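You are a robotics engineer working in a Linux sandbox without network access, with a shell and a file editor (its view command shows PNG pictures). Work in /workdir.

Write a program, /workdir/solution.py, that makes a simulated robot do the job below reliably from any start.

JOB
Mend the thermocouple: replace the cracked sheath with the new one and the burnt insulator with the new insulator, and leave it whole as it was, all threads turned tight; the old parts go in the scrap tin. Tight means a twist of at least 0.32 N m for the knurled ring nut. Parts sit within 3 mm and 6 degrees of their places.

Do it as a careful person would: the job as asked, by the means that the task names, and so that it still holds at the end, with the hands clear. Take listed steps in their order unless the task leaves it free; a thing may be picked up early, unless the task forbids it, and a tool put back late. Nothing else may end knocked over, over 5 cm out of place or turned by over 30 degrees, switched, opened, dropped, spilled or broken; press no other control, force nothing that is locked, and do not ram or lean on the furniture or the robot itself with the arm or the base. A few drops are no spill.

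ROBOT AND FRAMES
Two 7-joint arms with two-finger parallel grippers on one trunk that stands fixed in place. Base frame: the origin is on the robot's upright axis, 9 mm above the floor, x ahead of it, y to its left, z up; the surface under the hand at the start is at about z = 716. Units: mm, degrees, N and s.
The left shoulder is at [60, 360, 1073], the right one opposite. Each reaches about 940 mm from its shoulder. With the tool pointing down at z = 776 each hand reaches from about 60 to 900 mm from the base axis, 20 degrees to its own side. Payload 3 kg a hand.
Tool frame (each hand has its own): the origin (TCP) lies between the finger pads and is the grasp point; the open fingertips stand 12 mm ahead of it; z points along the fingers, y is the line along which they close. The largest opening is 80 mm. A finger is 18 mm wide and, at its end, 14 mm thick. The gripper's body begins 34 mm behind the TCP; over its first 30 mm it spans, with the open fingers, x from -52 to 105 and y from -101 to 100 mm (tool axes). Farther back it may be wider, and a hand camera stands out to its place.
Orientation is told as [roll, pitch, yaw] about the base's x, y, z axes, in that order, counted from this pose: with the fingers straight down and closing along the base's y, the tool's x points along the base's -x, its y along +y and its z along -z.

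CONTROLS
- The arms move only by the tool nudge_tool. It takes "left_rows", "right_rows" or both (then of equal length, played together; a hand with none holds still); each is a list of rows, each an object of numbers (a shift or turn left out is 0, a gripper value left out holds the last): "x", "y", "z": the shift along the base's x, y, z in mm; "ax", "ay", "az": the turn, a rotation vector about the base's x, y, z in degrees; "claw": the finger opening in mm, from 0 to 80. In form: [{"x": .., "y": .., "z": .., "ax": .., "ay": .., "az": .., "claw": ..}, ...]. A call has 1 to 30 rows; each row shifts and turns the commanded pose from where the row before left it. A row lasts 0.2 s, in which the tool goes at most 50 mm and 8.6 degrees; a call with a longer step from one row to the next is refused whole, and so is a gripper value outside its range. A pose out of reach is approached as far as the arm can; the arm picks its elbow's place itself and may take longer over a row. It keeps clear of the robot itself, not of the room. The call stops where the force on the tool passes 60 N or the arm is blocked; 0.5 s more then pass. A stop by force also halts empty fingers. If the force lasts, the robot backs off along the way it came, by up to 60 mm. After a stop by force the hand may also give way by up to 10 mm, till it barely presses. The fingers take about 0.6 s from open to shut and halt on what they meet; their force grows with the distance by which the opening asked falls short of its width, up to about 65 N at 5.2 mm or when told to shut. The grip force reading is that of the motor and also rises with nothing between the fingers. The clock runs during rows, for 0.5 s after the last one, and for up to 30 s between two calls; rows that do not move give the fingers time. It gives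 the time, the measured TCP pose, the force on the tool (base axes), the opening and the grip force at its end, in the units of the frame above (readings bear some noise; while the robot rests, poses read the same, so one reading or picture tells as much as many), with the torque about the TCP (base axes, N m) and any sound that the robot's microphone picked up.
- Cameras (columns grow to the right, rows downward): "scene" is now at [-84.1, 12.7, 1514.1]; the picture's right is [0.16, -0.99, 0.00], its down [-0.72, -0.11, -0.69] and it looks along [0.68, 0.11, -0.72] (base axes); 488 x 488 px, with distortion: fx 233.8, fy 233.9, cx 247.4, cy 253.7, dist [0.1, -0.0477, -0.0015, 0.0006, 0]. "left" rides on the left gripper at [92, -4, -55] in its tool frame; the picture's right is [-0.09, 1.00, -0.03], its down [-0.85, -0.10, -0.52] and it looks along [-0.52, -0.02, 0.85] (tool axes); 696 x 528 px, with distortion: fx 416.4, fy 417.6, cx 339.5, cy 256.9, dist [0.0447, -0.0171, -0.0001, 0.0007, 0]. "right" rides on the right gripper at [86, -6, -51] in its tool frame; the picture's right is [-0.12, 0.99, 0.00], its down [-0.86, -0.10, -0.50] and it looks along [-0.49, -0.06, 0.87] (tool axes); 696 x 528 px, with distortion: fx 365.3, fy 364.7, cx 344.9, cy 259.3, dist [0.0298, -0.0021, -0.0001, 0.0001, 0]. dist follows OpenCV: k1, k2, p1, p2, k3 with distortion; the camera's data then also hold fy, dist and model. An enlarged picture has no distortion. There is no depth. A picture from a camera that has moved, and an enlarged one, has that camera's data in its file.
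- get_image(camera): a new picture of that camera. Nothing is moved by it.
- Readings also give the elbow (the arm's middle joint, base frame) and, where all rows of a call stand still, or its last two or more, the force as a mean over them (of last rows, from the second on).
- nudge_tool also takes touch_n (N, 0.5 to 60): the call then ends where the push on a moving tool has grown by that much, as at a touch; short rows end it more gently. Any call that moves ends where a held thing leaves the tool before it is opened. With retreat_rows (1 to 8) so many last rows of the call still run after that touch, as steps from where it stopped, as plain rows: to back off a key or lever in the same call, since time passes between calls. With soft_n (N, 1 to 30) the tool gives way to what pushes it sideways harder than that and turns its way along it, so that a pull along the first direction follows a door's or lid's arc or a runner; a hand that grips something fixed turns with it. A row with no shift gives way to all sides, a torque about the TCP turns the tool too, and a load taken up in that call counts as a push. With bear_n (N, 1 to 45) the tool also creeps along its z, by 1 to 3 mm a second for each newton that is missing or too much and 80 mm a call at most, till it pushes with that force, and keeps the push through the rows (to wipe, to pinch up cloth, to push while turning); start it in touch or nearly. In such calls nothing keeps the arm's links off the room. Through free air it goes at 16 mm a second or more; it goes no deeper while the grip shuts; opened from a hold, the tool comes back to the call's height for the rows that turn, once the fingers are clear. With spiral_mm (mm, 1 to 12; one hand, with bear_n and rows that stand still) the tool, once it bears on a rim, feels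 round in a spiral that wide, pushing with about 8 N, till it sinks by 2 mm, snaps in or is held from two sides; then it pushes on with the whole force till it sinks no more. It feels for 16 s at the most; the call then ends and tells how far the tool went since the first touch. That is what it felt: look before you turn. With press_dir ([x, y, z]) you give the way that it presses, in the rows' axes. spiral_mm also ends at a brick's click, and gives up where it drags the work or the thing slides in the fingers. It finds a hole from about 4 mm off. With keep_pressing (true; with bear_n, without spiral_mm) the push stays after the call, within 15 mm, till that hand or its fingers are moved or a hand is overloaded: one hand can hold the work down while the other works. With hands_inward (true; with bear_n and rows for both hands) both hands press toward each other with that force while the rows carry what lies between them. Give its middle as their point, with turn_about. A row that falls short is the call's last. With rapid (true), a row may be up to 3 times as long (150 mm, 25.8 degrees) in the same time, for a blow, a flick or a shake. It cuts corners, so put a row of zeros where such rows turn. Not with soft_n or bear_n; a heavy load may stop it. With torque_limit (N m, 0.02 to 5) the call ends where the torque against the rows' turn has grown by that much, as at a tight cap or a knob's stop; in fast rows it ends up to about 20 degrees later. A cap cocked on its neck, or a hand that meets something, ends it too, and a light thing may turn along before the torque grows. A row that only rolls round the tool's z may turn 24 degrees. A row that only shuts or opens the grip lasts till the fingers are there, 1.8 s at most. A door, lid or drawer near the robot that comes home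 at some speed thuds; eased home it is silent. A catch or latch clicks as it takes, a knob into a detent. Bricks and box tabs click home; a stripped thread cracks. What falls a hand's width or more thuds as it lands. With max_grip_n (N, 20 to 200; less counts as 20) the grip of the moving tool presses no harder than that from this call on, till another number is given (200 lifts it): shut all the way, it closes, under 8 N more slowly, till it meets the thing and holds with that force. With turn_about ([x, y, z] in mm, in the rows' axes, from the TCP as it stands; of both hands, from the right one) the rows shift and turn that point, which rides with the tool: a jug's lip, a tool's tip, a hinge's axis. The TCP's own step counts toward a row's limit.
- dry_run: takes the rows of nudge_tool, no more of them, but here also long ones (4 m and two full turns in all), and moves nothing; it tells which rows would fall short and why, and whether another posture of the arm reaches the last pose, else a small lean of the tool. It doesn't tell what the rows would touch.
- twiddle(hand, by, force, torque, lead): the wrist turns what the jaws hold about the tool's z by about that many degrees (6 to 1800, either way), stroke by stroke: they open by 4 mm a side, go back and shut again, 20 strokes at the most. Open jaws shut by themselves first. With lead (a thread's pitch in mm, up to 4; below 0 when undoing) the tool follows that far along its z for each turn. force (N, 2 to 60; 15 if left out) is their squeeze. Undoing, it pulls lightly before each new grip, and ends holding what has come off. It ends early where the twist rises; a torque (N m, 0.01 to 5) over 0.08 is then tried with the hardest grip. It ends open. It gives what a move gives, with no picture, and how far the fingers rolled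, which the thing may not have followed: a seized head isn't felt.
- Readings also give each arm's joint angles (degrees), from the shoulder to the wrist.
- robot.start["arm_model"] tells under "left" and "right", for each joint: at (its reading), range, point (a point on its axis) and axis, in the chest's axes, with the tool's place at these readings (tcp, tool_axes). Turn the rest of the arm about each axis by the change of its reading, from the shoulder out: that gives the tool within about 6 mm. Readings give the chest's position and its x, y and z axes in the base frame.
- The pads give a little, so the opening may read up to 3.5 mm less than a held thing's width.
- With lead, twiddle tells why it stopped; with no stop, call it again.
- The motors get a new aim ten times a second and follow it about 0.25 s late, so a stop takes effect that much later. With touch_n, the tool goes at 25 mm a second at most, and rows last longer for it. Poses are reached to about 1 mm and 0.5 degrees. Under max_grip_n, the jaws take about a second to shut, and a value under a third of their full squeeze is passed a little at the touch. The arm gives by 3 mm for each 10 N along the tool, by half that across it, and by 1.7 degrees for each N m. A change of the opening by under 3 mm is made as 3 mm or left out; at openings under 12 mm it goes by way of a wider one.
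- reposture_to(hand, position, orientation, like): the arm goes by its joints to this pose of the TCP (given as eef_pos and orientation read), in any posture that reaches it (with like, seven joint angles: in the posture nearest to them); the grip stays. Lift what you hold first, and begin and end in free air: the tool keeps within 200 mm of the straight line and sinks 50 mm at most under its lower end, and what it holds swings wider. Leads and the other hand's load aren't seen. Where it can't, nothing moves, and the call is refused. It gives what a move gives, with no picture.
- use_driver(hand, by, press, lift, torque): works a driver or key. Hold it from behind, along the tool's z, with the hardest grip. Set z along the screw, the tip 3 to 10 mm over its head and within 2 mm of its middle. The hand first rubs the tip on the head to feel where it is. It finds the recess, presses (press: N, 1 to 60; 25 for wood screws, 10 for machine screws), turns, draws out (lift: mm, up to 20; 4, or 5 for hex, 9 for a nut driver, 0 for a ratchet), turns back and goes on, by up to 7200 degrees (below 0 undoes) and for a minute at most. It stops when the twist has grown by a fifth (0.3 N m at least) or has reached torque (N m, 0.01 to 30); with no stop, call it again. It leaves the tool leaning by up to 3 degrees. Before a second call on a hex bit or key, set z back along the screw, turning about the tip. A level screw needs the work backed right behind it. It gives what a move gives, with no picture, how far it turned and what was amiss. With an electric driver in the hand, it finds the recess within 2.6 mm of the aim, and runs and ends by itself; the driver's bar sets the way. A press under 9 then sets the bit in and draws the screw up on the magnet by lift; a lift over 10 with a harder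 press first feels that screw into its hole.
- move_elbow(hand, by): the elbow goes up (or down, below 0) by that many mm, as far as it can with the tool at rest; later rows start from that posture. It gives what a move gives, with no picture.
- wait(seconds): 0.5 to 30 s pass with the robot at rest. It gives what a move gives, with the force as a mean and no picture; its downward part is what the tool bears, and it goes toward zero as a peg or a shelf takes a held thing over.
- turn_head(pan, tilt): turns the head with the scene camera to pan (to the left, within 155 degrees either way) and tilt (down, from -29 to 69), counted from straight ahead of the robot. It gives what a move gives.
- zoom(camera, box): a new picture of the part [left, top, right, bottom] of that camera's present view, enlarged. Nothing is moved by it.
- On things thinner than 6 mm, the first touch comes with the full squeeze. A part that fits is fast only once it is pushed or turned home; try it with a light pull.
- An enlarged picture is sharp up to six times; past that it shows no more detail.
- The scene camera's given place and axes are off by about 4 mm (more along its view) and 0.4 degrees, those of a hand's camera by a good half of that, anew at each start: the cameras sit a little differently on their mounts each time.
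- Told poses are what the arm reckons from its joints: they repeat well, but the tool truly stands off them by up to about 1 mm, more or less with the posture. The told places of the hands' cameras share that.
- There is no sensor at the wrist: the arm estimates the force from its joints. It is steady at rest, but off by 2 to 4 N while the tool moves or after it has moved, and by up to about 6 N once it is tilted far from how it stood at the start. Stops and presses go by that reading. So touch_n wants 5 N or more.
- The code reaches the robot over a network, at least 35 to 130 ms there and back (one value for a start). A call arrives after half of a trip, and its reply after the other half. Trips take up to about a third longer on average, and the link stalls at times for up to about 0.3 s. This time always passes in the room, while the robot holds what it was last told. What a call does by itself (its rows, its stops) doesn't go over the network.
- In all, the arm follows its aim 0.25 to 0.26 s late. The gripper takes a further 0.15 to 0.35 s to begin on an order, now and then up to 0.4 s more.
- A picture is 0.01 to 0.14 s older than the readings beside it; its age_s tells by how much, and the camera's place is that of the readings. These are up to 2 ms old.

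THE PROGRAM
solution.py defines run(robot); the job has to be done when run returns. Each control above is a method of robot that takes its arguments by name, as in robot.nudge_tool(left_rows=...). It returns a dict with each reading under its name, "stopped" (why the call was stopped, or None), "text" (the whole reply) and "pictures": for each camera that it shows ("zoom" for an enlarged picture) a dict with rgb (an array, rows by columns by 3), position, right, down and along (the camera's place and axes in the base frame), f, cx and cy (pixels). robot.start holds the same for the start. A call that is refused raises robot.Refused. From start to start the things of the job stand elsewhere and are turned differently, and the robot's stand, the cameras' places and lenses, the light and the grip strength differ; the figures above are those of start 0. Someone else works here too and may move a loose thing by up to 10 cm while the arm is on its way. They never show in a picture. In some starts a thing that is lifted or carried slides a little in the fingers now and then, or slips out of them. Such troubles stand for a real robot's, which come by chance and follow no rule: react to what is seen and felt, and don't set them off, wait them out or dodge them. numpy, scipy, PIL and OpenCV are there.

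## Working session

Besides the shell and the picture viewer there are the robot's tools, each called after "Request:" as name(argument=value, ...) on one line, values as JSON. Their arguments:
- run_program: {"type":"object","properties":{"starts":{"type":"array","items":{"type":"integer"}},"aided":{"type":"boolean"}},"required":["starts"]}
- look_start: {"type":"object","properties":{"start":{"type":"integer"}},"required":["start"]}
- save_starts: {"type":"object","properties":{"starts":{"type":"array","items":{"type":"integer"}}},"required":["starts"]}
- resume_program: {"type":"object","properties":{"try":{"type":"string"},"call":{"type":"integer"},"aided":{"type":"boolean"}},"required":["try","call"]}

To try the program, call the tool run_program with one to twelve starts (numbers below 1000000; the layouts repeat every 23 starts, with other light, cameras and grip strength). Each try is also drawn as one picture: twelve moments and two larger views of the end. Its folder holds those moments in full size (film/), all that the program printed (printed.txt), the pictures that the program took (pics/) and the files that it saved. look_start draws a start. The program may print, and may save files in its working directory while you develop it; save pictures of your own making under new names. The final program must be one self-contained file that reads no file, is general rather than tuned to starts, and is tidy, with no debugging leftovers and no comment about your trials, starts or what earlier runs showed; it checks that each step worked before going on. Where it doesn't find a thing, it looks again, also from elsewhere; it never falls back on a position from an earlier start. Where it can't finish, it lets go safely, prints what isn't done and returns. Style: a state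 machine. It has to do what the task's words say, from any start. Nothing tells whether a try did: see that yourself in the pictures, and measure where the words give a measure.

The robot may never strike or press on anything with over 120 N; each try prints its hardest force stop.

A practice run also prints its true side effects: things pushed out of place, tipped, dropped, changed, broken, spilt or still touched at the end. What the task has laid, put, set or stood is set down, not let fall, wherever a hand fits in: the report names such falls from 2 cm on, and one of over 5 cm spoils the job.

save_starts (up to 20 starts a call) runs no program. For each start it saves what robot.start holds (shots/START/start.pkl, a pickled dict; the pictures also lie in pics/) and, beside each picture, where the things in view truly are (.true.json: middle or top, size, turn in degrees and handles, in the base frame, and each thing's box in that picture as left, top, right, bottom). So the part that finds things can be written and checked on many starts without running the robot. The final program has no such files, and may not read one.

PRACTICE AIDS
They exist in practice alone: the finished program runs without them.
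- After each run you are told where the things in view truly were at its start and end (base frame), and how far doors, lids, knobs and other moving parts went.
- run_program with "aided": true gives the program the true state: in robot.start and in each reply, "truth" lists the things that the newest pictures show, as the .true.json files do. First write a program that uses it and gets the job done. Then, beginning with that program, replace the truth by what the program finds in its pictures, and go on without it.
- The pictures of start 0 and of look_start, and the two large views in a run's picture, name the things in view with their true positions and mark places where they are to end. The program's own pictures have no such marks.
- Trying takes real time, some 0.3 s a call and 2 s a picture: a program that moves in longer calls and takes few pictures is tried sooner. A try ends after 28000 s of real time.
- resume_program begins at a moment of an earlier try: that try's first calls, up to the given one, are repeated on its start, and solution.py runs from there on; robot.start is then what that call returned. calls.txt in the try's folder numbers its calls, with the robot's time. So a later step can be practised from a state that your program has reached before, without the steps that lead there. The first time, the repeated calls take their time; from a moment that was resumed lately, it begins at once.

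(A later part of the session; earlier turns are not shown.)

```bash
cd /workdir && cat src/5_survey.py src/6_bench.py
```

```text
# ----------------------------------------------------------------------------- survey

CELL = 2.0  # the bench is charted from above in cells of this size, x as columns and y as rows
CHART_CORNER = np.array([300.0, -760.0])
CHART_SIZE = (480, 860)
CHART = np.stack(np.meshgrid(*map(np.arange, CHART_SIZE)), axis=-1) * CELL + CHART_CORNER
FLAT = np.eye(3)[:2]
ON_BENCH = freedom(3 * FLAT, [3 * UP])
LEAFLET_WIDTH = 440.0


def cells(points):
    return (points[..., :2] - CHART_CORNER) / CELL


def smooth(chart, mm):
    return cv2.GaussianBlur(chart.astype(np.float32), (0, 0), mm / CELL)


def peaks(chart, count, apart):
    """The places of a chart's highest values."""
    chart = chart.copy()
    for _ in range(count):
        _, top, _, cell = cv2.minMaxLoc(chart)
        if top <= 0:
            return
        yield CHART_CORNER + CELL * np.array(cell)
        cv2.circle(chart, cell, int(apart / CELL), 0, -1)


def from_above(view, image, z):
    """An image of the view's, laid out on the chart as if all that it shows were at height z."""
    lens = np.array([[view.f, 0, view.centre[0]], [0, view.f, view.centre[1]], [0, 0, 1]])
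    plane = np.column_stack([[CELL, 0, 0], [0, CELL, 0], at_height(CHART_CORNER, z) - view.place()])
    return cv2.warpPerspective(image, lens @ view.axes().T @ plane, CHART_SIZE,
                               flags=cv2.INTER_LINEAR | cv2.WARP_INVERSE_MAP)


def ramp(value, low, high):
    return np.clip((value - low) / (high - low), 0, 1)


def blue(tint):
    return tint[..., 2] - tint[..., 0]


def yellow(tint):
    return tint[..., 0] - 0.7 * tint[..., 2]


def white(tint):
    return ramp(np.minimum(tint[..., 2], tint[..., 0] + 0.2), 0.15, 0.4)


def black(tint):
    return ramp(-tint.max(axis=-1), 0.1, 0.3)


def brown(tint):
    return ramp(-blue(tint), 0.04, 0.16)


def brass(tint):
    return ramp(-blue(tint), 0.25, 0.5)


class Survey:
    """Finds things in wide views. A tint is a tone less that of the bench's wood."""

    def __init__(self, views, floor):
        self.views, self.floor = views, floor
        self.woods = {view: self._wood(view) for view in views}

    def _wood(self, view):
        middle = (np.abs(CHART - [730, 100]) < [150, 500]).all(axis=2)
        shown = middle & (from_above(view, view.open, self.floor) > 0)
        if not shown.any():
            return np.median(view.tone, axis=(0, 1))
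        return np.median(from_above(view, view.tone, self.floor)[shown], axis=0)

    def chart(self, height, cue=np.asarray, tints=None):
        """A cue of the tint at a height over the bench, as the mean of the views."""
        total, weight = 0.0, 1e-3
        for view in self.views:
            tint = tints[view] if tints else view.tone - self.woods[view]
            shown = from_above(view, view.open.astype(np.float32), self.floor + height)
            value = from_above(view, cue(tint).astype(np.float32), self.floor + height)
            total, weight = total + np.atleast_3d(value) * shown[..., None], weight + shown
        return np.squeeze(total / weight[..., None])

    def showing(self, point, screens=()):
        """The three nearest views that show a point past the bodies that may screen it."""
        views = [view for view in self.views if view.sees(view.project(point))
                 and not any(body.hides(point, view) for body in screens)]
        return sorted(views, key=lambda view: np.linalg.norm(view.place() - point))[:3]

    def thermocouple(self):
        best = None, 0.3
        for spot in peaks(smooth(self.chart(5, blue), 14), 3, 120):
            body = standing(WHOLE, at_height(spot, self.floor), 1.04)
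            views = self.showing(body.middle)
            if len(views) > 1:
                body, _ = search(body, views, np.diag([45, 66, 30]), 3)
                body = fit(body, views, freedom(4 * np.eye(3), growths=[0.04 * np.ones(3)]), 3)
                best = max(best, (body, match(body, views)), key=lambda found: found[1])
        return best[0]

    def leaflet(self):
        """The two ends of the foot of the leaflet, a large white sheet at the back."""
        sheet = (self.chart(0, lambda tint: white(tint - 0.12)) > 0.45) & (CHART[..., 0] > 650)
        sheet = cv2.morphologyEx(sheet.astype(np.uint8), cv2.MORPH_CLOSE, np.ones((15, 1)))
        _, labels, stats, _ = cv2.connectedComponentsWithStats(sheet)
        if len(stats) < 2 or stats[1:, cv2.CC_STAT_AREA].max() * CELL ** 2 < 8000:
            return None
        sheet = labels == 1 + stats[1:, cv2.CC_STAT_AREA].argmax()
        rows = np.flatnonzero(sheet.any(axis=1))[::2]
        front = CHART[rows, sheet[rows].argmax(axis=1)]
        apart = front[:, None] - front
        in_line = np.abs(np.moveaxis(apart @ level(np.arange(-45.0, 46))[:, :2].T, 2, 0)) < 3.5
        in_line &= np.linalg.norm(apart, axis=2) < LEAFLET_WIDTH / 2
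        line = front[in_line.reshape(-1, len(front))[in_line.sum(axis=2).argmax()]]
        slope, base = np.polyfit(line[:, 1], line[:, 0], 1)
        ends = np.array([[base + slope * y - 12, y, self.floor] for y in line[[0, -1], 1]])
        unseen = max(LEAFLET_WIDTH - np.linalg.norm(ends[1] - ends[0]), 10)
        return ends + np.outer([-unseen, unseen], unit(ends[1] - ends[0]))

    def blocks(self, shape, size, spread, spots):
        """The two likeliest boxes near the spots, whose size is known within a share."""
        shares = np.arange(1 - spread, 1 + spread + 1e-6, 0.0125)
        widths, lengths = np.outer(2 * shape.half[:2] * size[:2], shares)
        grain = edge_grain(smooth(self.chart(shape.height * size[2]), 1.6), 2.5)
        found = sorted((rectangle(grain, spot, 44, widths, lengths) for spot in spots),
                       key=lambda entry: -entry[0])
        return [standing([shape], at_height(middle, self.floor),
                         np.append(spans / (2 * shape.half[:2]), size[2]), heading)
                for score, middle, heading, spans in found[:2] if score > 0.4]

    def clearest(self, bodies, least):
        """The body that the views show best, if they show one well enough."""
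        scores = [match(body, self.showing(body.middle)) for body in bodies]
        return bodies[np.argmax(scores)] if max(scores, default=0) > least else None

    def plate(self, head):
        ways = [standing([PLATE], head.foot, head.size, heading) for heading in range(-90, 90, 3)]
        views = self.showing(head.foot)
        return max(ways, key=lambda way: matches(way, views, np.zeros((1, 3)), 1.5)[0])

    def board(self, scale, top, known):
        """The peg board, somewhere on the bench's top, or where it is known to have been."""
        wooden = smooth(top * self.chart(13, lambda tint: ramp(yellow(tint), 0, 0.15)), 30)
        ways = self.blocks(BOARD, scale * np.ones(3), 0.025, peaks(wooden, 5, 110))
        board = self.clearest([fit(replace(way, shapes=(BOARD,), size=scale * np.ones(3)),
                                   self.showing(way.middle), ON_BENCH, 3)
                               for way in (*ways, known) if way], 0.25)
        if not board:
            return None
        ways = [replace(board, shapes=PEGS, axes=turn(a * UP) @ board.axes) for a in (0, 180)]
        pegs = max(ways, key=lambda way: search(way, self.showing(board.middle), 3 * FLAT, 1)[1])
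        return replace(pegs, shapes=(BOARD, *PEGS))

    def tin(self, top, known):
        """The tin, somewhere on the bench's top, or where it is known to have been."""
        steely = smooth(top * self.chart(20, lambda tint: ramp(blue(tint), 0.1, 0.25)), 30)
        spots = [*peaks(steely - smooth(steely, 70), 5, 110), *peaks(smooth(steely, 40), 3, 150)]
        ways = [fit(known, self.showing(known.middle), ON_BENCH, 4)] if known else []
        for tin in self.blocks(TIN, np.ones(3), 0.15, spots):
            views = self.showing(tin.middle)
            tin, _ = max((search(replace(tin, size=np.array([*size, 1])), views, 22 * FLAT, 2)
                          for size in itertools.product((0.91, 0.97, 1.03), repeat=2)),
                         key=lambda found: found[1])
            ways.append(fit(tin, views, np.vstack([ON_BENCH, freedom(growths=np.eye(3) / 25)]), 3))
        return self.clearest(ways, 0.35)

    def bench_top(self, middle):
        """Charts the top round its middle. Its front edge is the foremost long step in tint."""
        tint, sideways = self.chart(0), np.arange(-400.0, 401, 10)
        headings, depths = np.arange(-25.0, 25.1, 0.5), np.arange(150.0, 400, 2)
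        steps = []
        for heading in headings:
            lines = middle - depths[:, None, None] * level(heading) \
                + sideways[:, None] * level(heading + 90)
            before, behind = (pick(tint, cells(lines + d * level(heading))) for d in (-5, 5))
            step = (before - behind) * before.any(axis=2, keepdims=True)
            steps.append(np.linalg.norm(np.clip(step, -0.15, 0.15).mean(axis=1), axis=1))
        heading, depth = np.unravel_index(np.argmax(steps), np.shape(steps))
        ahead, aside = ((CHART - middle[:2]) @ level(headings[heading] + a)[:2] for a in (0, 90))
        return (ahead > 6 - depths[depth]) & (ahead < 320) & (np.abs(aside) < 590)

    def parts(self, shape, scale, cue, ground, screens):
        """Poses that a loose part may have, the likeliest first. Ground: where it may rest."""
        cues = {view: cue(view.contrast()) for view in self.views}
        charts = [self.chart(height, tints=cues) for height in (8, 20, 34)]
        stands_out = np.max([smooth(chart, 5) - smooth(chart, 16) for chart in charts], axis=0)
        found = []
        for spot in peaks((stands_out - 0.1) * np.isfinite(ground), 10, 25):
            spot = at_height(spot, pick(ground, cells(spot)))
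            views = self.showing(spot + 10 * UP, screens)
            for body in locate(stances(shape, scale, spot), views, 16, ground) if views else ():
                views = self.showing(body.middle, screens)
                found.append((body, match(body, views) * colouring(body, views, cue)))
        return sorted(found, key=lambda entry: -entry[1])


def colouring(body, views, cue):
    """How much more of a cue the views show on a body than just round it."""
    shares = []
    for view in views:
        on = (body.silhouette(view) & view.open) > 0
        off = ((view.around(body, 8) & view.open) > 0) & ~on
        if on.any() and off.any():
            ground = np.median(view.tone[off], axis=0)
            shares.append(cue(view.tone[on] - ground).mean() - cue(view.tone[off] - ground).mean())
    return np.mean(shares or 0.0)


def shows(view, body, cue, least):
    """Whether a view shows a body's outline well enough, and its colour within it."""
    return match(body, [view]) > least and colouring(body, [view], cue) > 0.1


def stances(shape, scale, spot):
    """The ways that a part can rest at a spot: on its foot, on its head, or on its side."""
    upright = standing([shape], spot, scale)
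    ways = [upright] if shape is INSULATOR else [upright, resting(upright, 0, 180, spot)]
    return ways + [resting(upright, heading, ON_ITS_SIDE[shape], spot)
                   for heading in range(0, 180 if shape is INSULATOR else 360, 15)]


def resting(body, heading, tilt, spot):
    """An upright body tipped toward a heading, and laid with its middle over a spot."""
    body = replace(body, axes=turn(tilt * level(heading + 90)) @ body.axes)
    return body.shifted(spot - at_height(body.middle, body.skin()[:, 2].min()))


def locate(ways, views, reach, ground):
    """Tries poses of a part, each shifted over the ground; the best three are fitted."""
    tried = []
    for body in ways:
        ahead = level(bearing(body.axes[:, 2]))
        lengthwise = reach + 0.4 * body.height * abs(body.axes[:, 2] @ ahead)
        tried.append(search(body, views, [lengthwise * ahead, reach * np.cross(UP, ahead)],
                            1.2 + lengthwise / 35))
    tried.sort(key=lambda entry: -entry[1])
    changes = freedom(np.diag([3, 3, 1]), [6 * UP])
    return [fit(settled(body, views, ground), views, changes, 3) for body, _ in tried[:3]]


def settled(body, views, ground):
    """The body moved along the line of sight until it rests on the ground."""
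    sight = np.mean([unit(view.place() - body.middle) for view in views], axis=0)
    lowest = body.skin()[:, 2].min()
    for rise in np.arange(18.0, -18, -0.5):
        shift = sight * rise / sight[2]
        if -0.3 < pick(ground, cells(body.middle + shift)) - (lowest + rise) < 0.3:
            return search(body.shifted(shift), views, 4 * FLAT, 1)[0] if rise else body
    return body


def rectangle(grain, spot, reach, widths, lengths):
    """The clearest rectangle near a spot on the chart: score, middle, heading and sides."""
    corner = np.round(cells(spot)) - 90
    grain = cv2.warpAffine(grain, np.column_stack([np.eye(2), -corner]), (181, 181))
    ticks = np.arange(-reach, reach + 1, CELL) / CELL
    middles = 90 + np.stack(np.meshgrid(ticks, ticks), axis=-1).reshape(-1, 2).astype(np.float32)
    lines, best = {}, (0.0, None, None, None)
    for heading in range(-90, 90, 3):
        stroke = np.zeros((65, 65), np.float32)
        ends = 32 + np.outer([-0.4, 0.4], min(widths) / CELL * level(heading + 90)[:2])
        cv2.line(stroke, *map(tuple, np.round(ends).astype(int)), 1.0)
        lines[heading] = cv2.filter2D(agreement(grain, level(heading)[:2].astype(np.float32)),
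                                      -1, stroke / stroke.sum())

    def opposite_sides(heading, spans):
        out = np.outer(spans, level(heading)[:2] / (2 * CELL)).astype(np.float32)[:, None]
        line = lines[(heading + 90) % 180 - 90]
        both = np.abs(pick(line, middles + out) * pick(line, middles - out))
        return both.max(axis=0), spans[both.argmax(axis=0)]

    for heading in lines:
        scores, spans = zip(opposite_sides(heading, widths), opposite_sides(heading + 90, lengths))
        scores = np.prod(scores, axis=0) ** 0.25
        if scores.max() > best[0]:
            k = scores.argmax()
            best = scores[k], CHART_CORNER + CELL * (corner + middles[k]), heading, np.array(spans)[:, k]
    return best


def calibrate(head, views):
    """Finds the thermocouple and the cameras' slips that bring close views of it into accord."""
    cameras = list(dict.fromkeys(view.camera for view in views))
    expected = [1e3, 1e3, 1e3, 0.05] + [1.6, 1.6, 2.0, 0.22, 0.22, 0.22] * len(cameras)
    rows, values = [np.diag(1 / np.array(expected))], [np.zeros(len(expected))]
    for view in views:
        seen, _ = search(head, [view], 10 * view.axes().T[:2], 1.0)
        seen = fit(seen, [view], freedom(5 * np.eye(3), 0.3 * FLAT))
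        if match(seen, [view]) < 0.4:
            continue
        sight, first = seen.middle - view.place(), 4 + 6 * cameras.index(view.camera)
        row = np.zeros((3, len(expected)))
        row[:, :3], row[:, 3] = np.eye(3), -sight
        row[:, first:first + 6] = np.hstack([-view.tool, np.radians(np.cross(sight, view.tool.T).T)])
        weight = 2 * np.eye(3) - 1.3 * np.outer(unit(sight), unit(sight))
        rows.append(weight @ row)
        values.append(weight @ (seen.middle - head.middle))
    if len(rows) < 4:
        raise Setback("the thermocouple is not clear in the close views")
    found = np.linalg.lstsq(np.vstack(rows), np.hstack(values), rcond=None)[0]
    for camera, slip in zip(cameras, found[4:].reshape(-1, 6)):
        camera.slip = camera.slip + slip
    grown = replace(head, size=head.size * (1 + found[3]))
    return grown.shifted(head.middle + found[:3] - grown.middle)


# ----------------------------------------------------------------------------- the bench

class Where(Enum):
    MOUNTED = auto()
    LOOSE = auto()
    HELD = auto()
    SCRAPPED = auto()
    LOST = auto()


@dataclass(eq=False)
class Part:
    name: str
    shape: Turned
    cue: object
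    where: Where
    body: Body = None
    seat: float = SEAT  # the height of its foot on the thermocouple


class Bench:
    """What is known of the things on the bench."""

    def __init__(self, head, top, leaflet):
        self.head, self.backdrop = replace(head, shapes=(HEAD, WIRE)), np.zeros(top.shape)
        if leaflet is not None:
            start, end = leaflet
            along = unit(end - start)
            behind, aside = ((CHART - start[:2]) @ way[:2] for way in (np.cross(along, UP), along))
            within = (aside > 0) & (aside < np.linalg.norm(end - start))
            self.backdrop = within * np.clip(1.8 * behind, 0, 300)
        self.top = top & (self.backdrop == 0)
        self.plate = self.board = self.tin = None
        self.parts = []

    @property
    def floor(self):
        return self.head.foot[2]

    @property
    def scale(self):
        return self.head.size[0]

    def seated(self, part):
        return replace(self.head, shapes=(part.shape,)).shifted(part.seat * self.scale * UP)

    def thermocouple(self, without=None):
        """The head with all that is mounted on it."""
        mounted = [raised(part.shape, part.seat) for part in self.parts
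                   if part.where is Where.MOUNTED and part is not without]
        return replace(self.head, shapes=(HEAD, WIRE, *mounted))

    def lying_about(self, without=None):
        return [part.body for part in self.parts
                if part.where in (Where.LOOSE, Where.SCRAPPED) and part is not without]

    def note(self, part, body):
        """Notes that a part lies or stands there."""
        in_tin = (np.abs(self.tin.local(body.middle)[:2]) < TIN.half[:2]).all()
        part.body, part.where = body, Where.SCRAPPED if in_tin else Where.LOOSE

    def ground(self):
        """Charts the height at which a part would rest."""
        chart = np.full(self.top.shape, self.floor, np.float32)
        for body in (self.plate, self.board):
            if body:
                paint(chart, body.skin(), self.floor + body.shapes[0].height * body.size[2])
        if self.tin:
            paint(chart, self.tin.skin(), self.floor + TIN_FLOOR)
        return chart

    def heights(self, without=None):
        """Charts how high things stand; those whose place is less sure are drawn larger."""
        chart = self.ground()
        if self.tin:
            rim = cv2.convexHull(np.round(cells(self.tin.skin())).astype(np.int32))
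            cv2.polylines(chart, [rim], True, self.floor + self.tin.height + 3, int(10 / CELL))
        turned = [self.thermocouple(without), replace(self.head, shapes=(CLAMPS,))]
        turned += [replace(self.board, shapes=PEGS)] if self.board else []
        pieces = [body.world(piece) for body in turned + self.lying_about(without)
                  for shape in body.shapes for piece in shape.pieces()]
        for piece in sorted(pieces, key=lambda piece: piece[:, 2].max()):
            paint(chart, piece, piece[:, 2].max())
        return np.maximum(chart, self.floor + self.backdrop).astype(np.float32)

    def candidates(self, part, survey):
        """Where wide views seem to show a lost part, away from things whose places are known."""
        others = [body.changed(np.pad([0.2, 0.2, 0.03], (6, 0))) for body in self.lying_about()]
        screens, ground = [self.thermocouple(), *others], np.where(self.top, self.ground(), np.inf)
        for body in screens:
            paint(ground, body.skin(), np.inf)
        for body, score in survey.parts(part.shape, self.scale, part.cue, ground, screens):
            if score > 0.08 and np.isfinite(pick(ground, cells(body.middle))):
                paint(ground, body.skin(), np.inf)
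                yield body

    def free_spots(self, part, count):
        """Poses for a part on the bare bench, near the thermocouple but not in the way."""
        bare = self.top & (self.heights(part) < self.floor + 1)
        room = cv2.distanceTransform(bare.astype(np.uint8), cv2.DIST_L2, 5) * CELL
        inland = cv2.distanceTransform(self.top.astype(np.uint8), cv2.DIST_L2, 5) * CELL
        away = np.linalg.norm(CHART - self.head.foot[:2], axis=2)
        fits = (room > part.body.radius + 22) & (inland > 80) & (away > 105 + part.body.height)
        merit = 200 + np.minimum(room, 75) - 0.15 * away - 0.05 * (CHART[..., 0] - 600)
        return tuple(standing([part.shape], at_height(spot, self.floor), self.scale)
                     for spot in peaks(merit * fits, count, 90))

    def room_in_tin(self, part):
        """Poses for a part on the tin's floor, clear of what is in it. A sheath is laid down."""
        heights, floor = self.heights(part), self.floor + TIN_FLOOR
        room = cv2.distanceTransform((heights < floor + 0.5).astype(np.uint8), cv2.DIST_L2, 5) * CELL
        upright, poses = standing([part.shape], self.tin.foot, self.scale), []
        for offset in itertools.product((-24, 0, 24), (-45, -20, 0, 20, 45), [0]):
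            spot = at_height(self.tin.world(np.array(offset)), floor)
            poses += [resting(upright, heading, ON_ITS_SIDE[SHEATH], spot) for heading in range(0, 360, 15)] \
                if part.shape is SHEATH else [replace(upright, foot=spot)]
        spare = np.array([pick(room, cells(pose.skin())).min() for pose in poses])
        return tuple(itertools.compress(poses, spare > min(0.5 * spare.max(), 12)))


def paint(chart, points, value):
    """Fills in the ground under some points."""
    hull = cv2.convexHull(np.round(16 * cells(points)).astype(np.int32))
    cv2.fillConvexPoly(chart, hull, float(value), shift=4)


class Relief:
    """The heights of things, swollen by several margins, to tell how near points come to them."""
    MARGINS = (2, 5, 11, 24)
    WEIGHTS = (0.35, 0.12, 0.03)

    def __init__(self, bench, without=None):
        heights, ground = bench.heights(without), bench.ground()
        self.ground = ground
        standing_up = np.where(heights > ground + 0.5, heights, 0)
        self.layers = np.dstack([
            np.maximum(cv2.dilate(standing_up, disc(margin)) + margin,
                       cv2.dilate(ground, disc(margin)) + 1.5) for margin in self.MARGINS])

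    def depths(self, points):
        """How far points lie under each swollen relief."""
        return pick(self.layers, cells(points)) - points[..., 2:]

    def crowding(self, points):
        """A cost for each set of points; infinite where one of them would touch."""
        counts = (self.depths(points) > 0).sum(axis=-2)
        return np.where(counts[:, 0] > 0, np.inf, np.sqrt(counts[:, 1:]) @ self.WEIGHTS)

    def screens(self, point, eyes):
        """From which eyes something stands in the way of a point."""
        sight = point + unit(eyes - point)[:, None] * np.arange(25.0, 220, 3)[:, None]
        return (self.depths(sight)[..., 1] > 0).any(axis=1)


def disc(radius):
    return cv2.getStructuringElement(cv2.MORPH_ELLIPSE, (2 * int(radius / CELL) + 1,) * 2)


def placed(points, pads, tools):
    """Points given in tool axes, at each of many poses."""
    return pads[:, None].astype(np.float32) + points @ np.swapaxes(tools, 1, 2).astype(np.float32)
```

```bash
cd /workdir && cat src/7_planner.py
```

```text
# ----------------------------------------------------------------------------- planning

HEADINGS = np.arange(0.0, 360, 15)
JAW_ROOM = 14.0  # how much wider than a part the jaws open
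HEADROOM = 122.0  # no loose thing is taller, wherever it may have got to
LIFT = 105.0  # how far a hand must be able to rise from any grip


@dataclass(frozen=True)
class Grip:
    """A way to hold a part."""
    lean: float  # the hand's lean when the part is upright
    depth: float  # of the gripped point, under the part's top
    offset: tuple = (0.0, 0.0, 0.0)  # from that point to the pads, in tool axes
    cost: float = 0.0


@dataclass(frozen=True, eq=False)
class Stance:
    """A pose of a hand with the arm's posture for it, and the body that it is meant for."""
    cost: float
    pad: np.ndarray = None
    tool: np.ndarray = None
    q: np.ndarray = None
    body: Body = None


@dataclass(frozen=True, eq=False)
class Leg:
    """One move of a part by one hand."""
    cost: float
    hand: Hand = None
    grip: Grip = None
    take: Stance = None
    put: Stance = None
    is_last: bool = True


NUT_GRIP = Grip(50, 6)  # slanted so that the sheath passes between the palm and the camera
HOLDS = {  # depth, offset and cost of the other grips
    NUT: [(8, (0, 0, 0), 1.0)],
    SHEATH: [(13, (0, 0, 0), 0.0), (15, (0, 0, -4), 0.5), (32, (0, 0, -3), 1.0),
             (50, (0, 0, -3), 1.5)],
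    INSULATOR: [(6, (0, 0, 0), 0.0), (10, (0, 0, -5), 0.8), (5, (4.5, 0, 0), 1.6),
                (5, (-4.5, 0, 0), 1.6)]}


@functools.cache
def grips_for(shape, best_lean=0.0):
    """The ways to hold a part, the plainest first."""
    leans = (0, -15, 15, 30, 42, 52, 62, 72, 82, 92, 105, 120, 150, -70, -90, -110)
    grips = [Grip(lean, depth, offset, cost + abs(lean - best_lean) / 50)
             for lean in leans for depth, offset, cost in HOLDS[shape]]
    grips = [grip for grip in grips if fits_in_hand(shape, grip)]
    return [NUT_GRIP] * (shape is NUT) + sorted(grips, key=lambda grip: grip.cost)


def fits_in_hand(shape, grip):
    """Whether a part, even a large one, is clear of the palm in that grip."""
    skin = 1.1 * (shape.skin() - shape.height * UP) + grip.depth * UP
    skin = skin @ attitude(0, grip.lean) - grip.offset
    return not any(((skin > np.subtract(low, 3)) & (skin < np.add(high, 3))).all(axis=1).any()
                   for low, high in HAND_BOXES)


def grip_width(body):
    return 2 * GRIPPED_RADIUS[body.shapes[0]] * body.size[0]


def grip_poses(body, grip):
    """The poses of a hand that holds a body in a grip, each with the body as it counts then."""
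    ends, headings = [body], HEADINGS
    if 25 < body.tilt < 155:
        headings = bearing(body.axes[:, 2]) + np.array([0.0, 180.0])
        if body.shapes[0] is INSULATOR:
            ends.append(body.changed(np.pad(180 * UP, 3)))
    for end in ends:
        axis = end.axes[:, 2]
        leans = wrap(grip.lean - np.degrees(np.arctan2(level(headings) @ axis, axis[2])))
        for tool in attitude(headings, leans)[(leans > -36) & (leans < 95)]:
            yield end.foot + (end.height - grip.depth) * axis + tool @ grip.offset, tool, end


def cheapest(options):
    return min(options, key=lambda option: option.cost)


class Planner:
    """Chooses hands, grips and viewpoints for one part, with the bench as it is now."""

    def __init__(self, bench, hands, part=None):
        self.bench, self.hands, self.part = bench, hands, part
        self.relief = Relief(bench, part)
        self._stances = {}

    def arm_cost(self, hand, pads, tools, q, lift):
        """How awkward postures are, also once the hand has risen, and how low the wrist is."""
        risen, reached = hand.chain.solve(pads + lift * UP, tools, q)
        clear = (self.relief.depths(hand.chain.wrist_skin(q))[..., 2] < 0).all(axis=1)
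        strain = np.maximum(hand.chain.strain(q), hand.chain.strain(risen))
        return np.where(reached & clear, strain, np.inf)

    def best(self, hand, pads, tools, costs, lift):
        """The index, cost and posture of the best of some poses, counting the arm's part."""
        best = 0, np.inf, None
        for some in np.split(np.argsort(costs), range(48, len(costs), 48)):
            some = some[costs[some] < best[1] - 0.3]
            if not len(some):
                break
            q, strain = hand.chain.postures(pads[some], tools[some])
            total = costs[some] + np.abs(q - hand.posture()).max(axis=1) / 300 \
                + np.maximum(strain, self.arm_cost(hand, pads[some], tools[some], q, lift))
            if total.min() < best[1]:
                best = some[total.argmin()], total.min(), q[total.argmin()]
        return best

    def stance(self, hand, bodies, grip):
        """The best way for a hand to hold any one of some bodies in a grip."""
        key = hand, bodies, grip
        if key not in self._stances:
            self._stances[key] = Stance(np.inf)
            poses = [pose for body in bodies for pose in grip_poses(body, grip)
                     if hand.chain.may_reach(*pose[:2])]
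            if poses:
                pads, tools, ends = map(np.array, zip(*poses))
                width, lowest = grip_width(ends[0]), ends[0].skin()[:, 2].min()
                sunk = np.clip(pick(self.relief.ground, cells(ends[0].middle)) - lowest, 0, 4)
                skin = placed(hand_points(width, width + JAW_ROOM), pads + sunk * UP, tools)
                k, cost, q = self.best(hand, pads, tools, self.relief.crowding(skin), LIFT)
                self._stances[key] = Stance(cost, pads[k], tools[k], q, ends[k])
        return self._stances[key]

    def leg(self, source, goals, grips, hands):
        """The best single move from a body to any one of the goals."""
        best = Leg(np.inf)
        for grip, hand in itertools.product(grips, hands):
            cost = grip.cost + (0.6 if hand.is_parked else 0.0)
            if cost + 1.0 < best.cost:
                take = self.stance(hand, (source,), grip)
                if cost + take.cost < best.cost:
                    put = self.stance(hand, tuple(goals), grip)
                    best = cheapest([best, Leg(cost + take.cost + put.cost, hand, grip, take, put)])
        return best

    def next_leg(self, goals, last_grips=None, last_hands=None):
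        """The move that brings the part to a goal, or to a place where it is gripped anew."""
        source, grips = self.part.body, grips_for(self.part.shape)
        last = goals, last_grips or grips, last_hands or self.hands
        best = self.leg(source, *last)
        for stop in self.stopovers() if best.cost > 10 else ():
            first = self.leg(source, [stop], grips, self.hands)
            if first.cost + 4 < best.cost:
                onward = self.leg(stop, *last).cost
                if stop.tilt < source.tilt - 45:
                    onward = min(onward, 30 + stop.tilt / 10)
                best = cheapest([best, replace(first, cost=first.cost + onward + 4, is_last=False)])
            if best.cost < 14:
                break
        if not np.isfinite(best.cost):
            raise Setback(f"no hand has a way to move the {self.part.name}")
        return best

    def stopovers(self):
        upright = self.bench.free_spots(self.part, 6)
        yield from upright
        for body, heading in itertools.product(upright[:2], (0, 90, 180, 270)):
            if self.part.body.tilt > 45:
                yield resting(body, heading, ON_ITS_SIDE[self.part.shape], body.foot)

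    def viewpoint(self, hand, point, distance, like=None, unlike=()):
        """A stance to look at a point from, in an attitude like one or unlike some others."""
        tools = attitude(HEADINGS[:, None], np.array([-15, 5, 30, 50])).reshape(-1, 3, 3)
        costs = np.zeros(len(tools))
        if len(unlike):
            apart = [np.linalg.norm(tools - other, axis=1).mean(axis=1) for other in unlike]
            costs = 8 - 4 * np.min(apart, axis=0)
        elif like is not None:
            tools = np.vstack([tools, [like]])
            costs = np.sqrt(np.linalg.norm(turn_between(tools, like), axis=1) / 10)
        farther = np.repeat([0, 35, 90], len(tools))
        tools, costs = np.vstack([tools] * 3), np.tile(costs, 3) + farther / 50
        pads = hand.camera.standpoint(point, tools, distance + farther)
        costs += 5 * self.relief.crowding(placed(hand.skin(), pads, tools))
        costs += 6 * self.relief.screens(point, pads + tools @ hand.camera.place)
        k, cost, q = self.best(hand, pads, tools, costs, 30)
        return Stance(cost, pads[k], tools[k], q)

    def route(self, hand, pad, tool, q):
        """Poses that lead a hand, evenly in its joints and over all things, to above a pose."""
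        q = hand.chain.solve(pad[None], tool[None], q[None])[0][0]
        count = int(np.abs(q - hand.posture()).max()) + 2
        postures = np.linspace(hand.posture(), q, count)
        pads, tools, _, _ = hand.chain.forward(postures)
        pads += np.linspace(hand.aim[0] - pads[0], pad - pads[-1], count)
        tools[0], tools[-1] = hand.aim[1], tool
        skin = np.hstack([placed(hand.skin(), pads, tools), hand.chain.wrist_skin(postures)])
        cruise = (pads[:, 2] + self.relief.depths(skin)[..., -1].max(axis=1)).max()
        if np.linalg.norm((pads[-1] - pads[0])[:2]) > 70:
            hanging = (pads[:, 2] - skin[..., 2].min(axis=1)).max()
            cruise = max(cruise, self.bench.floor + HEADROOM + hanging)
        pads[:, 2] = np.maximum(pads[:, 2], cruise)
        rows = np.cumsum(np.maximum(np.linalg.norm(np.diff(pads, axis=0), axis=1) / 32,
                                    np.linalg.norm(turn_between(tools[:-1], tools[1:]), axis=1) / 6.5))
        kept = [0, 0, *np.flatnonzero(np.diff(np.floor(rows))) + 1, -1, -1]
        return list(zip(pads[kept], tools[kept]))

    def stroke(self, nut):
        """The best arc for turning the nut: a leg from its clockwise end, and its length."""
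        width, starts, arcs = grip_width(nut), np.arange(0.0, 360, 5), []
        pads = np.tile(nut.foot + (nut.height - NUT_GRIP.depth) * UP, (len(starts), 1))
        tools = attitude(starts, NUT_GRIP.lean)
        crowding = self.relief.crowding(placed(hand_points(width + JAW_ROOM), pads, tools))
        for hand in self.hands:
            first, worst = hand.chain.postures(pads, tools)
            q = first
            for steps in range(21):
                turned = np.roll(tools, -steps, axis=0)
                q, reached = hand.chain.solve(pads, turned, q)
                cost = 2 * self.arm_cost(hand, pads, turned, q, LIFT) + np.roll(crowding, -steps)
                worst = np.maximum(worst, np.where(reached & (q[:, 5] > 17), cost, np.inf))
                k = worst.argmin()
                if steps >= 7:
                    ends = (Stance(0, pads[k], tool[k], posture[k], nut)
                            for tool, posture in ((tools, first), (turned, q)))
                    arcs.append(Leg(worst[k] + 20 / steps, hand, NUT_GRIP, *ends))
        return cheapest(arcs)
```

```bash
cd /workdir && cat src/8_worker.py
```

```text
# ----------------------------------------------------------------------------- handling

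BENCH_HEIGHT = 720.0  # roughly; the cameras measure it
SURVEY_HEIGHT = 1110.0
FROM_THE_FRONT = attitude(180, -15)


class Worker:
    """The two hands at the bench: looks at parts, takes them, sets them down and mounts them."""

    def __init__(self, robot):
        self.hands = [Hand(robot, side) for side in SIDES]
        self.bench = None

    def planner(self, part=None):
        return Planner(self.bench, self.hands, part)

    def nearest_hand(self, point):
        return min(self.hands, key=lambda hand: np.linalg.norm(hand.chain.shoulder - point))

    # Getting about

    def bring(self, hand, stance, over=0.0, gap=None):
        """Brings a hand to a stance, or so far over it, with the other hand out of the way."""
        for other in self.hands:
            if other is not hand:
                self.park(other)
        self.go(hand, stance.pad + over * UP, stance.tool, stance.q, gap)

    def go(self, hand, pad, tool, q=None, gap=None):
        hand.is_parked = False
        if q is None:
            q = hand.chain.postures(pad[None], tool[None])[0][0]
        route = self.planner(hand.load).route(hand, pad, tool, q) if self.bench else []
        hand.travel(route + [(pad, tool)])
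        hand.raise_elbow()
        if gap is not None and abs(gap - hand.gap()) > 2:
            hand.set_gap(gap)

    def park(self, hand):
        if not hand.is_parked:
            out = -hand.chain.inward
            self.go(hand, np.array([390, 550 * out, SURVEY_HEIGHT]), attitude(180 + 30 * out, 0))
            hand.is_parked = True

    # Looking

    def sweep(self, ahead=570.0, lean=5.0):
        """Wide views of the whole bench, three from each hand."""
        views = []
        for hand, other in (self.hands[::-1], self.hands):
            self.park(other)
            for aside in (480, 280, 80) if hand.is_parked else (80, 280, 480):
                pad = np.array([ahead, -hand.chain.inward * aside, SURVEY_HEIGHT])
                self.go(hand, pad, attitude(180, lean), gap=80)
                views.append(hand.camera.look())
        return views

    def look(self, hand, point, span, distance, part=None, **attitudes):
        """Goes to see a point, which may be a part's, and returns an enlarged view of it."""
        stance = self.planner(part or hand.load).viewpoint(hand, point, distance, **attitudes)
        if not np.isfinite(stance.cost):
            raise Setback(f"the {hand.side} hand finds nowhere to look from")
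        self.bring(hand, stance, gap=None if hand.load else 60)
        view = hand.camera.look_at(point, span)
        return view.without(hand.load_at(hand.pose())) if hand.load else view

    def sight_thermocouple(self, hand, like, without=None):
        """The thermocouple as this hand sees it in about that attitude, and the view."""
        body = self.bench.thermocouple(without)
        view = self.look(hand, body.foot + 85 * UP, 170, 190, like=like)
        return align(body, view, 4), view

    def sight_seat(self, hand, part, like):
        """How far over its seat a part is on the thermocouple; infinite if it is not there."""
        head, view = self.sight_thermocouple(hand, like, without=part)
        seat = self.bench.seated(part).shifted(head.foot - self.bench.head.foot)
        sideways = unit(np.cross(UP, seat.foot - view.place()))
        seen, _ = search(seat.shifted(4 * UP), [view], [7 * UP, 2.4 * sideways], 0.6)
        seen = fit(seen, [view], freedom([2 * UP, sideways]), 1)
        return seen.foot[2] - seat.foot[2] if shows(view, seen, part.cue, 0.4) else np.inf

    def sight_tip(self, hand):
        """How far aside of its known place the hand sees what its load is to go over."""
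        body = self.bench.thermocouple()
        if hand.load.shape is NUT:
            body = replace(body, shapes=(raised(SHEATH_TIP, -78),))
            body = body.shifted((SEAT + 78) * self.bench.scale * UP)
        view = hand.camera.look_at(body.middle, 50 + body.height)
        view = view.without(hand.load_at(hand.pose()))
        seen = align(body, view, 4.5)
        return at_height(seen.foot - body.foot, 0) * (match(seen, [view]) > 0.3)

    def sight_load(self, hand):
        """Measures how the part sits in the jaws now; it may have slid."""
        expected, (x, y, z) = hand.load_at(hand.pose()), hand.pose()[1].T
        view = hand.camera.look_at(expected.middle, 50 + expected.height).including(expected)
        steady = align(expected, view, 2.5)
        if hand.load.shape is SHEATH:
            steady = fit(steady, [view], freedom(view.axes().T[:2], [0.5 * x, 0.5 * z]), 1)
        ways = [search(steady.changed(np.pad(tilt * y, 3)), [view], [12 * x, 12 * z], 0.9)
                for tilt in range(-24, 25, 6)]
        slid = fit(max(ways, key=lambda way: way[1])[0], [view], freedom([x, y, z], [2 * y]))
        if match(slid, [view]) > match(steady, [view]) + 0.12:
            steady = slid
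        if not hand.grips(steady) or match(steady, [view]) < 0.25:
            raise Setback(f"the {hand.load.name} does not sit in the jaws as it was taken")
        hand.holds(hand.load, steady)

    def sight_loose(self, hand, part, like):
        """Measures where a loose part is, from a second side if need be."""
        body, ground, tried = part.body, self.bench.ground(), []
        spot = at_height(body.middle, pick(ground, cells(body.middle)))
        for _ in range(2):
            view = self.look(hand, body.middle, 70 + body.height, 215, part,
                             like=like, unlike=tried)
            for ways, least in (([body], 0.56), (stances(part.shape, body.size, spot), 0.45)):
                seen = max(locate(ways, [view], 14, ground), key=lambda way: match(way, [view]))
                if shows(view, seen, part.cue, least):
                    self.bench.note(part, seen)
                    return
            tried.append(hand.aim[1])
        part.where = Where.LOST
        raise Setback(f"the {part.name} is not where it was")

    def find(self, part, views):
        """Has a close look at the places where wide views seem to show a lost part."""
        for body in list(self.bench.candidates(part, Survey(views, self.bench.floor)))[:2]:
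            self.bench.note(part, body)
            with contextlib.suppress(Setback):
                return self.sight_loose(self.nearest_hand(body.foot), part, FROM_THE_FRONT)

    # Handling

    def fetch(self, part, goals, grips=None, hands=None):
        """Takes a part in a grip that suits a goal; on the way it may be set down and regripped."""
        for _ in range(4):
            leg = self.planner(part).next_leg(goals, grips, hands)
            if part.where is not Where.MOUNTED:
                self.sight_loose(leg.hand, part, leg.take.tool)
                leg = self.planner(part).next_leg(goals, grips, hands)
            self.take(part, leg)
            self.lift(leg.hand)
            if leg.is_last:
                return leg
            self.set_down(leg.hand, leg.put)
        raise Setback(f"the {part.name} gets no nearer to its place")

    def take(self, part, leg):
        """Comes down round a part and shuts the jaws on it."""
        hand, stance = leg.hand, leg.take
        under = self.bench.thermocouple() if part.where is Where.MOUNTED else stance.body
        over = under.skin()[:, 2].max() + 25 - stance.pad[2]
        self.bring(hand, stance, over, gap=grip_width(stance.body) + JAW_ROOM)
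        if part.where is not Where.MOUNTED:
            view = hand.camera.look_at(stance.body.middle, 40 + stance.body.height)
            if view.sees(view.project(stance.body.middle)) \
                    and not shows(view, align(stance.body, view, 3), part.cue, 0.25):
                raise Setback(f"the {part.name} has moved")
        if not hand.feel(stance.pad, 8):
            if hand.aim[0][2] > stance.pad[2] + 3:
                raise Setback(f"the fingers met something on the way to the {part.name}")
            hand.shift(0.8 * UP)
        hand.set_gap(0)
        if not hand.grips(stance.body):
            hand.set_gap(grip_width(stance.body) + JAW_ROOM)
            raise Setback(f"the jaws missed the {part.name}")
        hand.grip = leg.grip
        hand.holds(part, stance.body)

    def lift(self, hand):
        """Draws the held part straight up, off the thermocouple if it is on it."""
        body, head = hand.load_at(hand.pose()), self.bench.thermocouple()
        on_it = np.linalg.norm((body.foot - head.foot)[:2]) < 10
        rise = head.foot[2] + head.height + 6 - body.foot[2] if on_it else 10.0
        if not hand.feel(hand.aim[0] + rise * UP, 45) or not hand.grips(body):
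            raise Setback(f"the {hand.load.name} did not come up")

    def pose_for(self, hand, goal):
        """The aim that brings the held part to a goal."""
        body, (pad, tool) = hand.load_at(hand.pose()), hand.aim
        sine = np.cross(body.axes[:, 2], goal.axes[:, 2])
        spin = turn(np.degrees(np.arcsin(sine @ tool[:, 1])) * tool[:, 1])
        point, place = (body.foot, goal.foot) if goal.tilt < 25 else (body.middle, goal.middle)
        return place + spin @ (pad - point), spin @ tool

    def set_down(self, hand, stance):
        """Lowers the held part until it rests, and lets go."""
        self.bring(hand, stance, 45)
        self.sight_load(hand)
        pad, tool = self.pose_for(hand, stance.body)
        hand.travel([(pad + 35 * UP, tool)])
        if hand.feel(pad + 5 * UP, 8):
            hand.feel(pad - 6 * UP, 6, step=1.5)
        if hand.aim[0][2] > pad[2] + 6 or not hand.grips(stance.body):
            raise Setback(f"the {hand.load.name} met something on its way down")
        self.release(hand)

    def release(self, hand):
        part, body = hand.load, hand.load_at(hand.pose())
        hand.set_gap(grip_width(body) + JAW_ROOM)
        hand.load = None
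        self.bench.note(part, body)
        hand.shift(20 * UP, step=10)

    def put_aside(self, hand):
        """Sets the held part down on a free spot."""
        part = hand.load
        stance = self.planner(part).stance(hand, self.bench.free_spots(part, 8), hand.grip)
        if not np.isfinite(stance.cost):
            raise Setback(f"there is no room for the {part.name}")
        self.set_down(hand, stance)

    def move_aside(self, part):
        leg = self.fetch(part, self.bench.free_spots(part, 5))
        self.set_down(leg.hand, leg.put)

    def scrap(self, part):
        """Lays a part into the tin, after a look at where the tin is now."""
        bench = self.bench
        leg = self.fetch(part, bench.room_in_tin(part))
        view = self.look(leg.hand, bench.tin.middle, 400, 300, like=leg.put.tool)
        tin = fit(search(bench.tin, [view], 8 * FLAT, 1.5)[0], [view], ON_BENCH)
        if match(tin, [view]) < 0.4:
            tin = Survey([leg.hand.camera.look()], bench.floor).tin(bench.top, None)
        if not tin:
            raise Setback("the tin is not where it was")
        bench.tin = tin
        stance = self.planner(part).stance(leg.hand, bench.room_in_tin(part), leg.grip)
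        if not np.isfinite(stance.cost):
            raise Setback(f"the {part.name} cannot be laid into the tin in this grip")
        self.set_down(leg.hand, stance)

    def thread_on(self, hand, stance):
        """Lowers the held part over the thermocouple till it rests; how far over its seat?"""
        part, head = hand.load, self.bench.thermocouple()
        seat = self.bench.seated(part)
        over = head.foot[2] + head.height - seat.foot[2]
        self.bring(hand, stance, over + 26)
        self.sight_load(hand)
        pad, tool = self.pose_for(hand, seat)
        hand.travel([(pad + (over + 9) * UP, tool)])
        entry = pad + self.sight_tip(hand)
        hand.home_in(entry + (over + (-9 if part.shape is NUT else 4)) * UP)
        for _ in range(3):
            if hand.feel(at_height(hand.aim[0], pad[2] + 22), 10) or hand.feel_round() < 2:
                break
        if hand.aim[0][2] < pad[2] + 23:
            if part.shape is NUT and hand.aim[0][2] > pad[2] + 15:
                hand.feel(pad + 14 * UP, 10, step=2)
            hand.feel(at_height(hand.aim[0], pad[2] - 4), 7, step=2)
        if not hand.grips(seat):
            raise Setback(f"the {part.name} left the jaws")
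        return hand.aim[0][2] - pad[2]

    def put_on(self, hand, stance, slack):
        """Threads the held part on until it gets within some slack of its seat."""
        for _ in range(3):
            if self.thread_on(hand, stance) < slack:
                return
            self.lift(hand)
        raise Setback(f"the {hand.load.name} does not go down to its seat")

    def mount(self, part):
        """Puts an insulator or the sheath onto its seat, and sees that it is there."""
        grips = [grip for grip in grips_for(part.shape, 15 if part.shape is SHEATH else 30)
                 if -30 < grip.lean < 45]
        leg = self.fetch(part, [self.bench.seated(part)], grips)
        self.put_on(leg.hand, leg.put, 5)
        self.release(leg.hand)
        self.check_seat(part, leg.hand, leg.put.tool)
        if part.where is not Where.MOUNTED:
            raise Setback(f"the {part.name} is not on its seat")

    def check_seat(self, part, hand=None, like=FROM_THE_FRONT):
        """Looks whether a part is on the thermocouple, from a second side if need be."""
        hand = hand or self.nearest_hand(self.bench.head.foot)
        part.where = Where.MOUNTED
        for tool in (like, attitude(180 - 70 * hand.chain.inward, -15)):
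            rise = self.sight_seat(hand, part, tool)
            if np.isfinite(rise):
                part.body = self.bench.seated(part).shifted(rise * UP)
                return
        part.where = Where.LOST

    def empty_hands(self):
        """Leaves both hands open and free; what they hold is set down."""
        for hand in self.hands:
            hand.travel([])
            if hand.load and hand.gap() < 8:
                hand.load.where, hand.load = Where.LOST, None
            if hand.load:
                with contextlib.suppress(Setback):
                    self.lift(hand)
                self.put_aside(hand)
            elif hand.gap() < 25:
                hand.set_gap(30)


class Thread:
    """Turns the ring nut stroke by stroke, following its thread."""
    PITCH = 1.0
    SEATING_TWIST = 0.65  # N m; well over what counts as tight, as the reading is rough

    def __init__(self, arc, nut):
        self.hand, self.nut, self.foot = arc.hand, nut, nut.body.foot.copy()
        self.is_gripped = True
        self.first = bearing(arc.take.tool[:, 0])
        self.last = self.first + (bearing(arc.put.tool[:, 0]) - self.first) % 360

    def heading(self, tool):
        return self.first + wrap(bearing(tool[:, 0]) - self.first)

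    def let_go(self):
        self.hand.load, self.nut.where, self.is_gripped = None, Where.MOUNTED, False
        self.nut.body = standing([NUT], self.foot, self.nut.body.size)
        self.hand.set_gap(grip_width(self.nut.body) + 10)
        if not self.hand.aim_is_sure:
            self.hand.travel([])

    def regrip(self, heading):
        """Opens the jaws, goes round the nut to a heading, and shuts them again."""
        hand, body = self.hand, self.nut.body
        pose = self.foot + (body.height - NUT_GRIP.depth) * UP, attitude(heading, NUT_GRIP.lean)
        self.let_go()
        self.is_gripped = True
        hand.travel([pose])
        hand.raise_elbow()
        hand.set_gap(0)
        if not hand.grips(body):
            raise Setback("the jaws missed the nut")
        self.centre()

    def centre(self):
        """The nut draws the shut jaws to its true axis; the next grips are aimed there."""
        (pad, tool), across = self.hand.pose(), self.hand.aim[1][:, 1]
        self.foot += 0.6 * ((pad - self.foot) @ across) * at_height(across, 0)

    def stroke(self, heading, swing=8.0, **options):
        """Turns the nut to a heading of the hand. Returns the angle, and why it ended early."""
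        hand, (pad, tool) = self.hand, self.hand.aim
        start = self.heading(tool)
        angles = np.linspace(0, heading - start, int(abs(heading - start) / (0.95 * swing)) + 2)[1:]
        poses = [(self.foot + turn(a * UP) @ (pad - self.foot) + self.PITCH * a / 360 * UP,
                  turn(a * UP) @ tool) for a in angles]
        stopped = hand.play(hand.rows_through(poses), **options)
        turned = self.heading(hand.pose()[1]) - start
        self.foot[2] += self.PITCH * turned / 360
        self.centre()
        return turned, stopped

    def comes_off(self):
        """Tries the nut with a light pull."""
        hand = self.hand
        (pad, tool), before = hand.aim, hand.pose()[0][2]
        hand.play(hand.rows_through([(pad + 4 * UP, tool)], step=2))
        rise = hand.pose()[0][2] - before
        if rise > 3 and hand.grips(self.nut.body):
            hand.holds(self.nut, replace(self.nut.body, foot=self.foot + rise * UP))
            self.is_gripped = False
            return True
        hand.play(hand.rows_through([(pad, tool)]))
        return False
```

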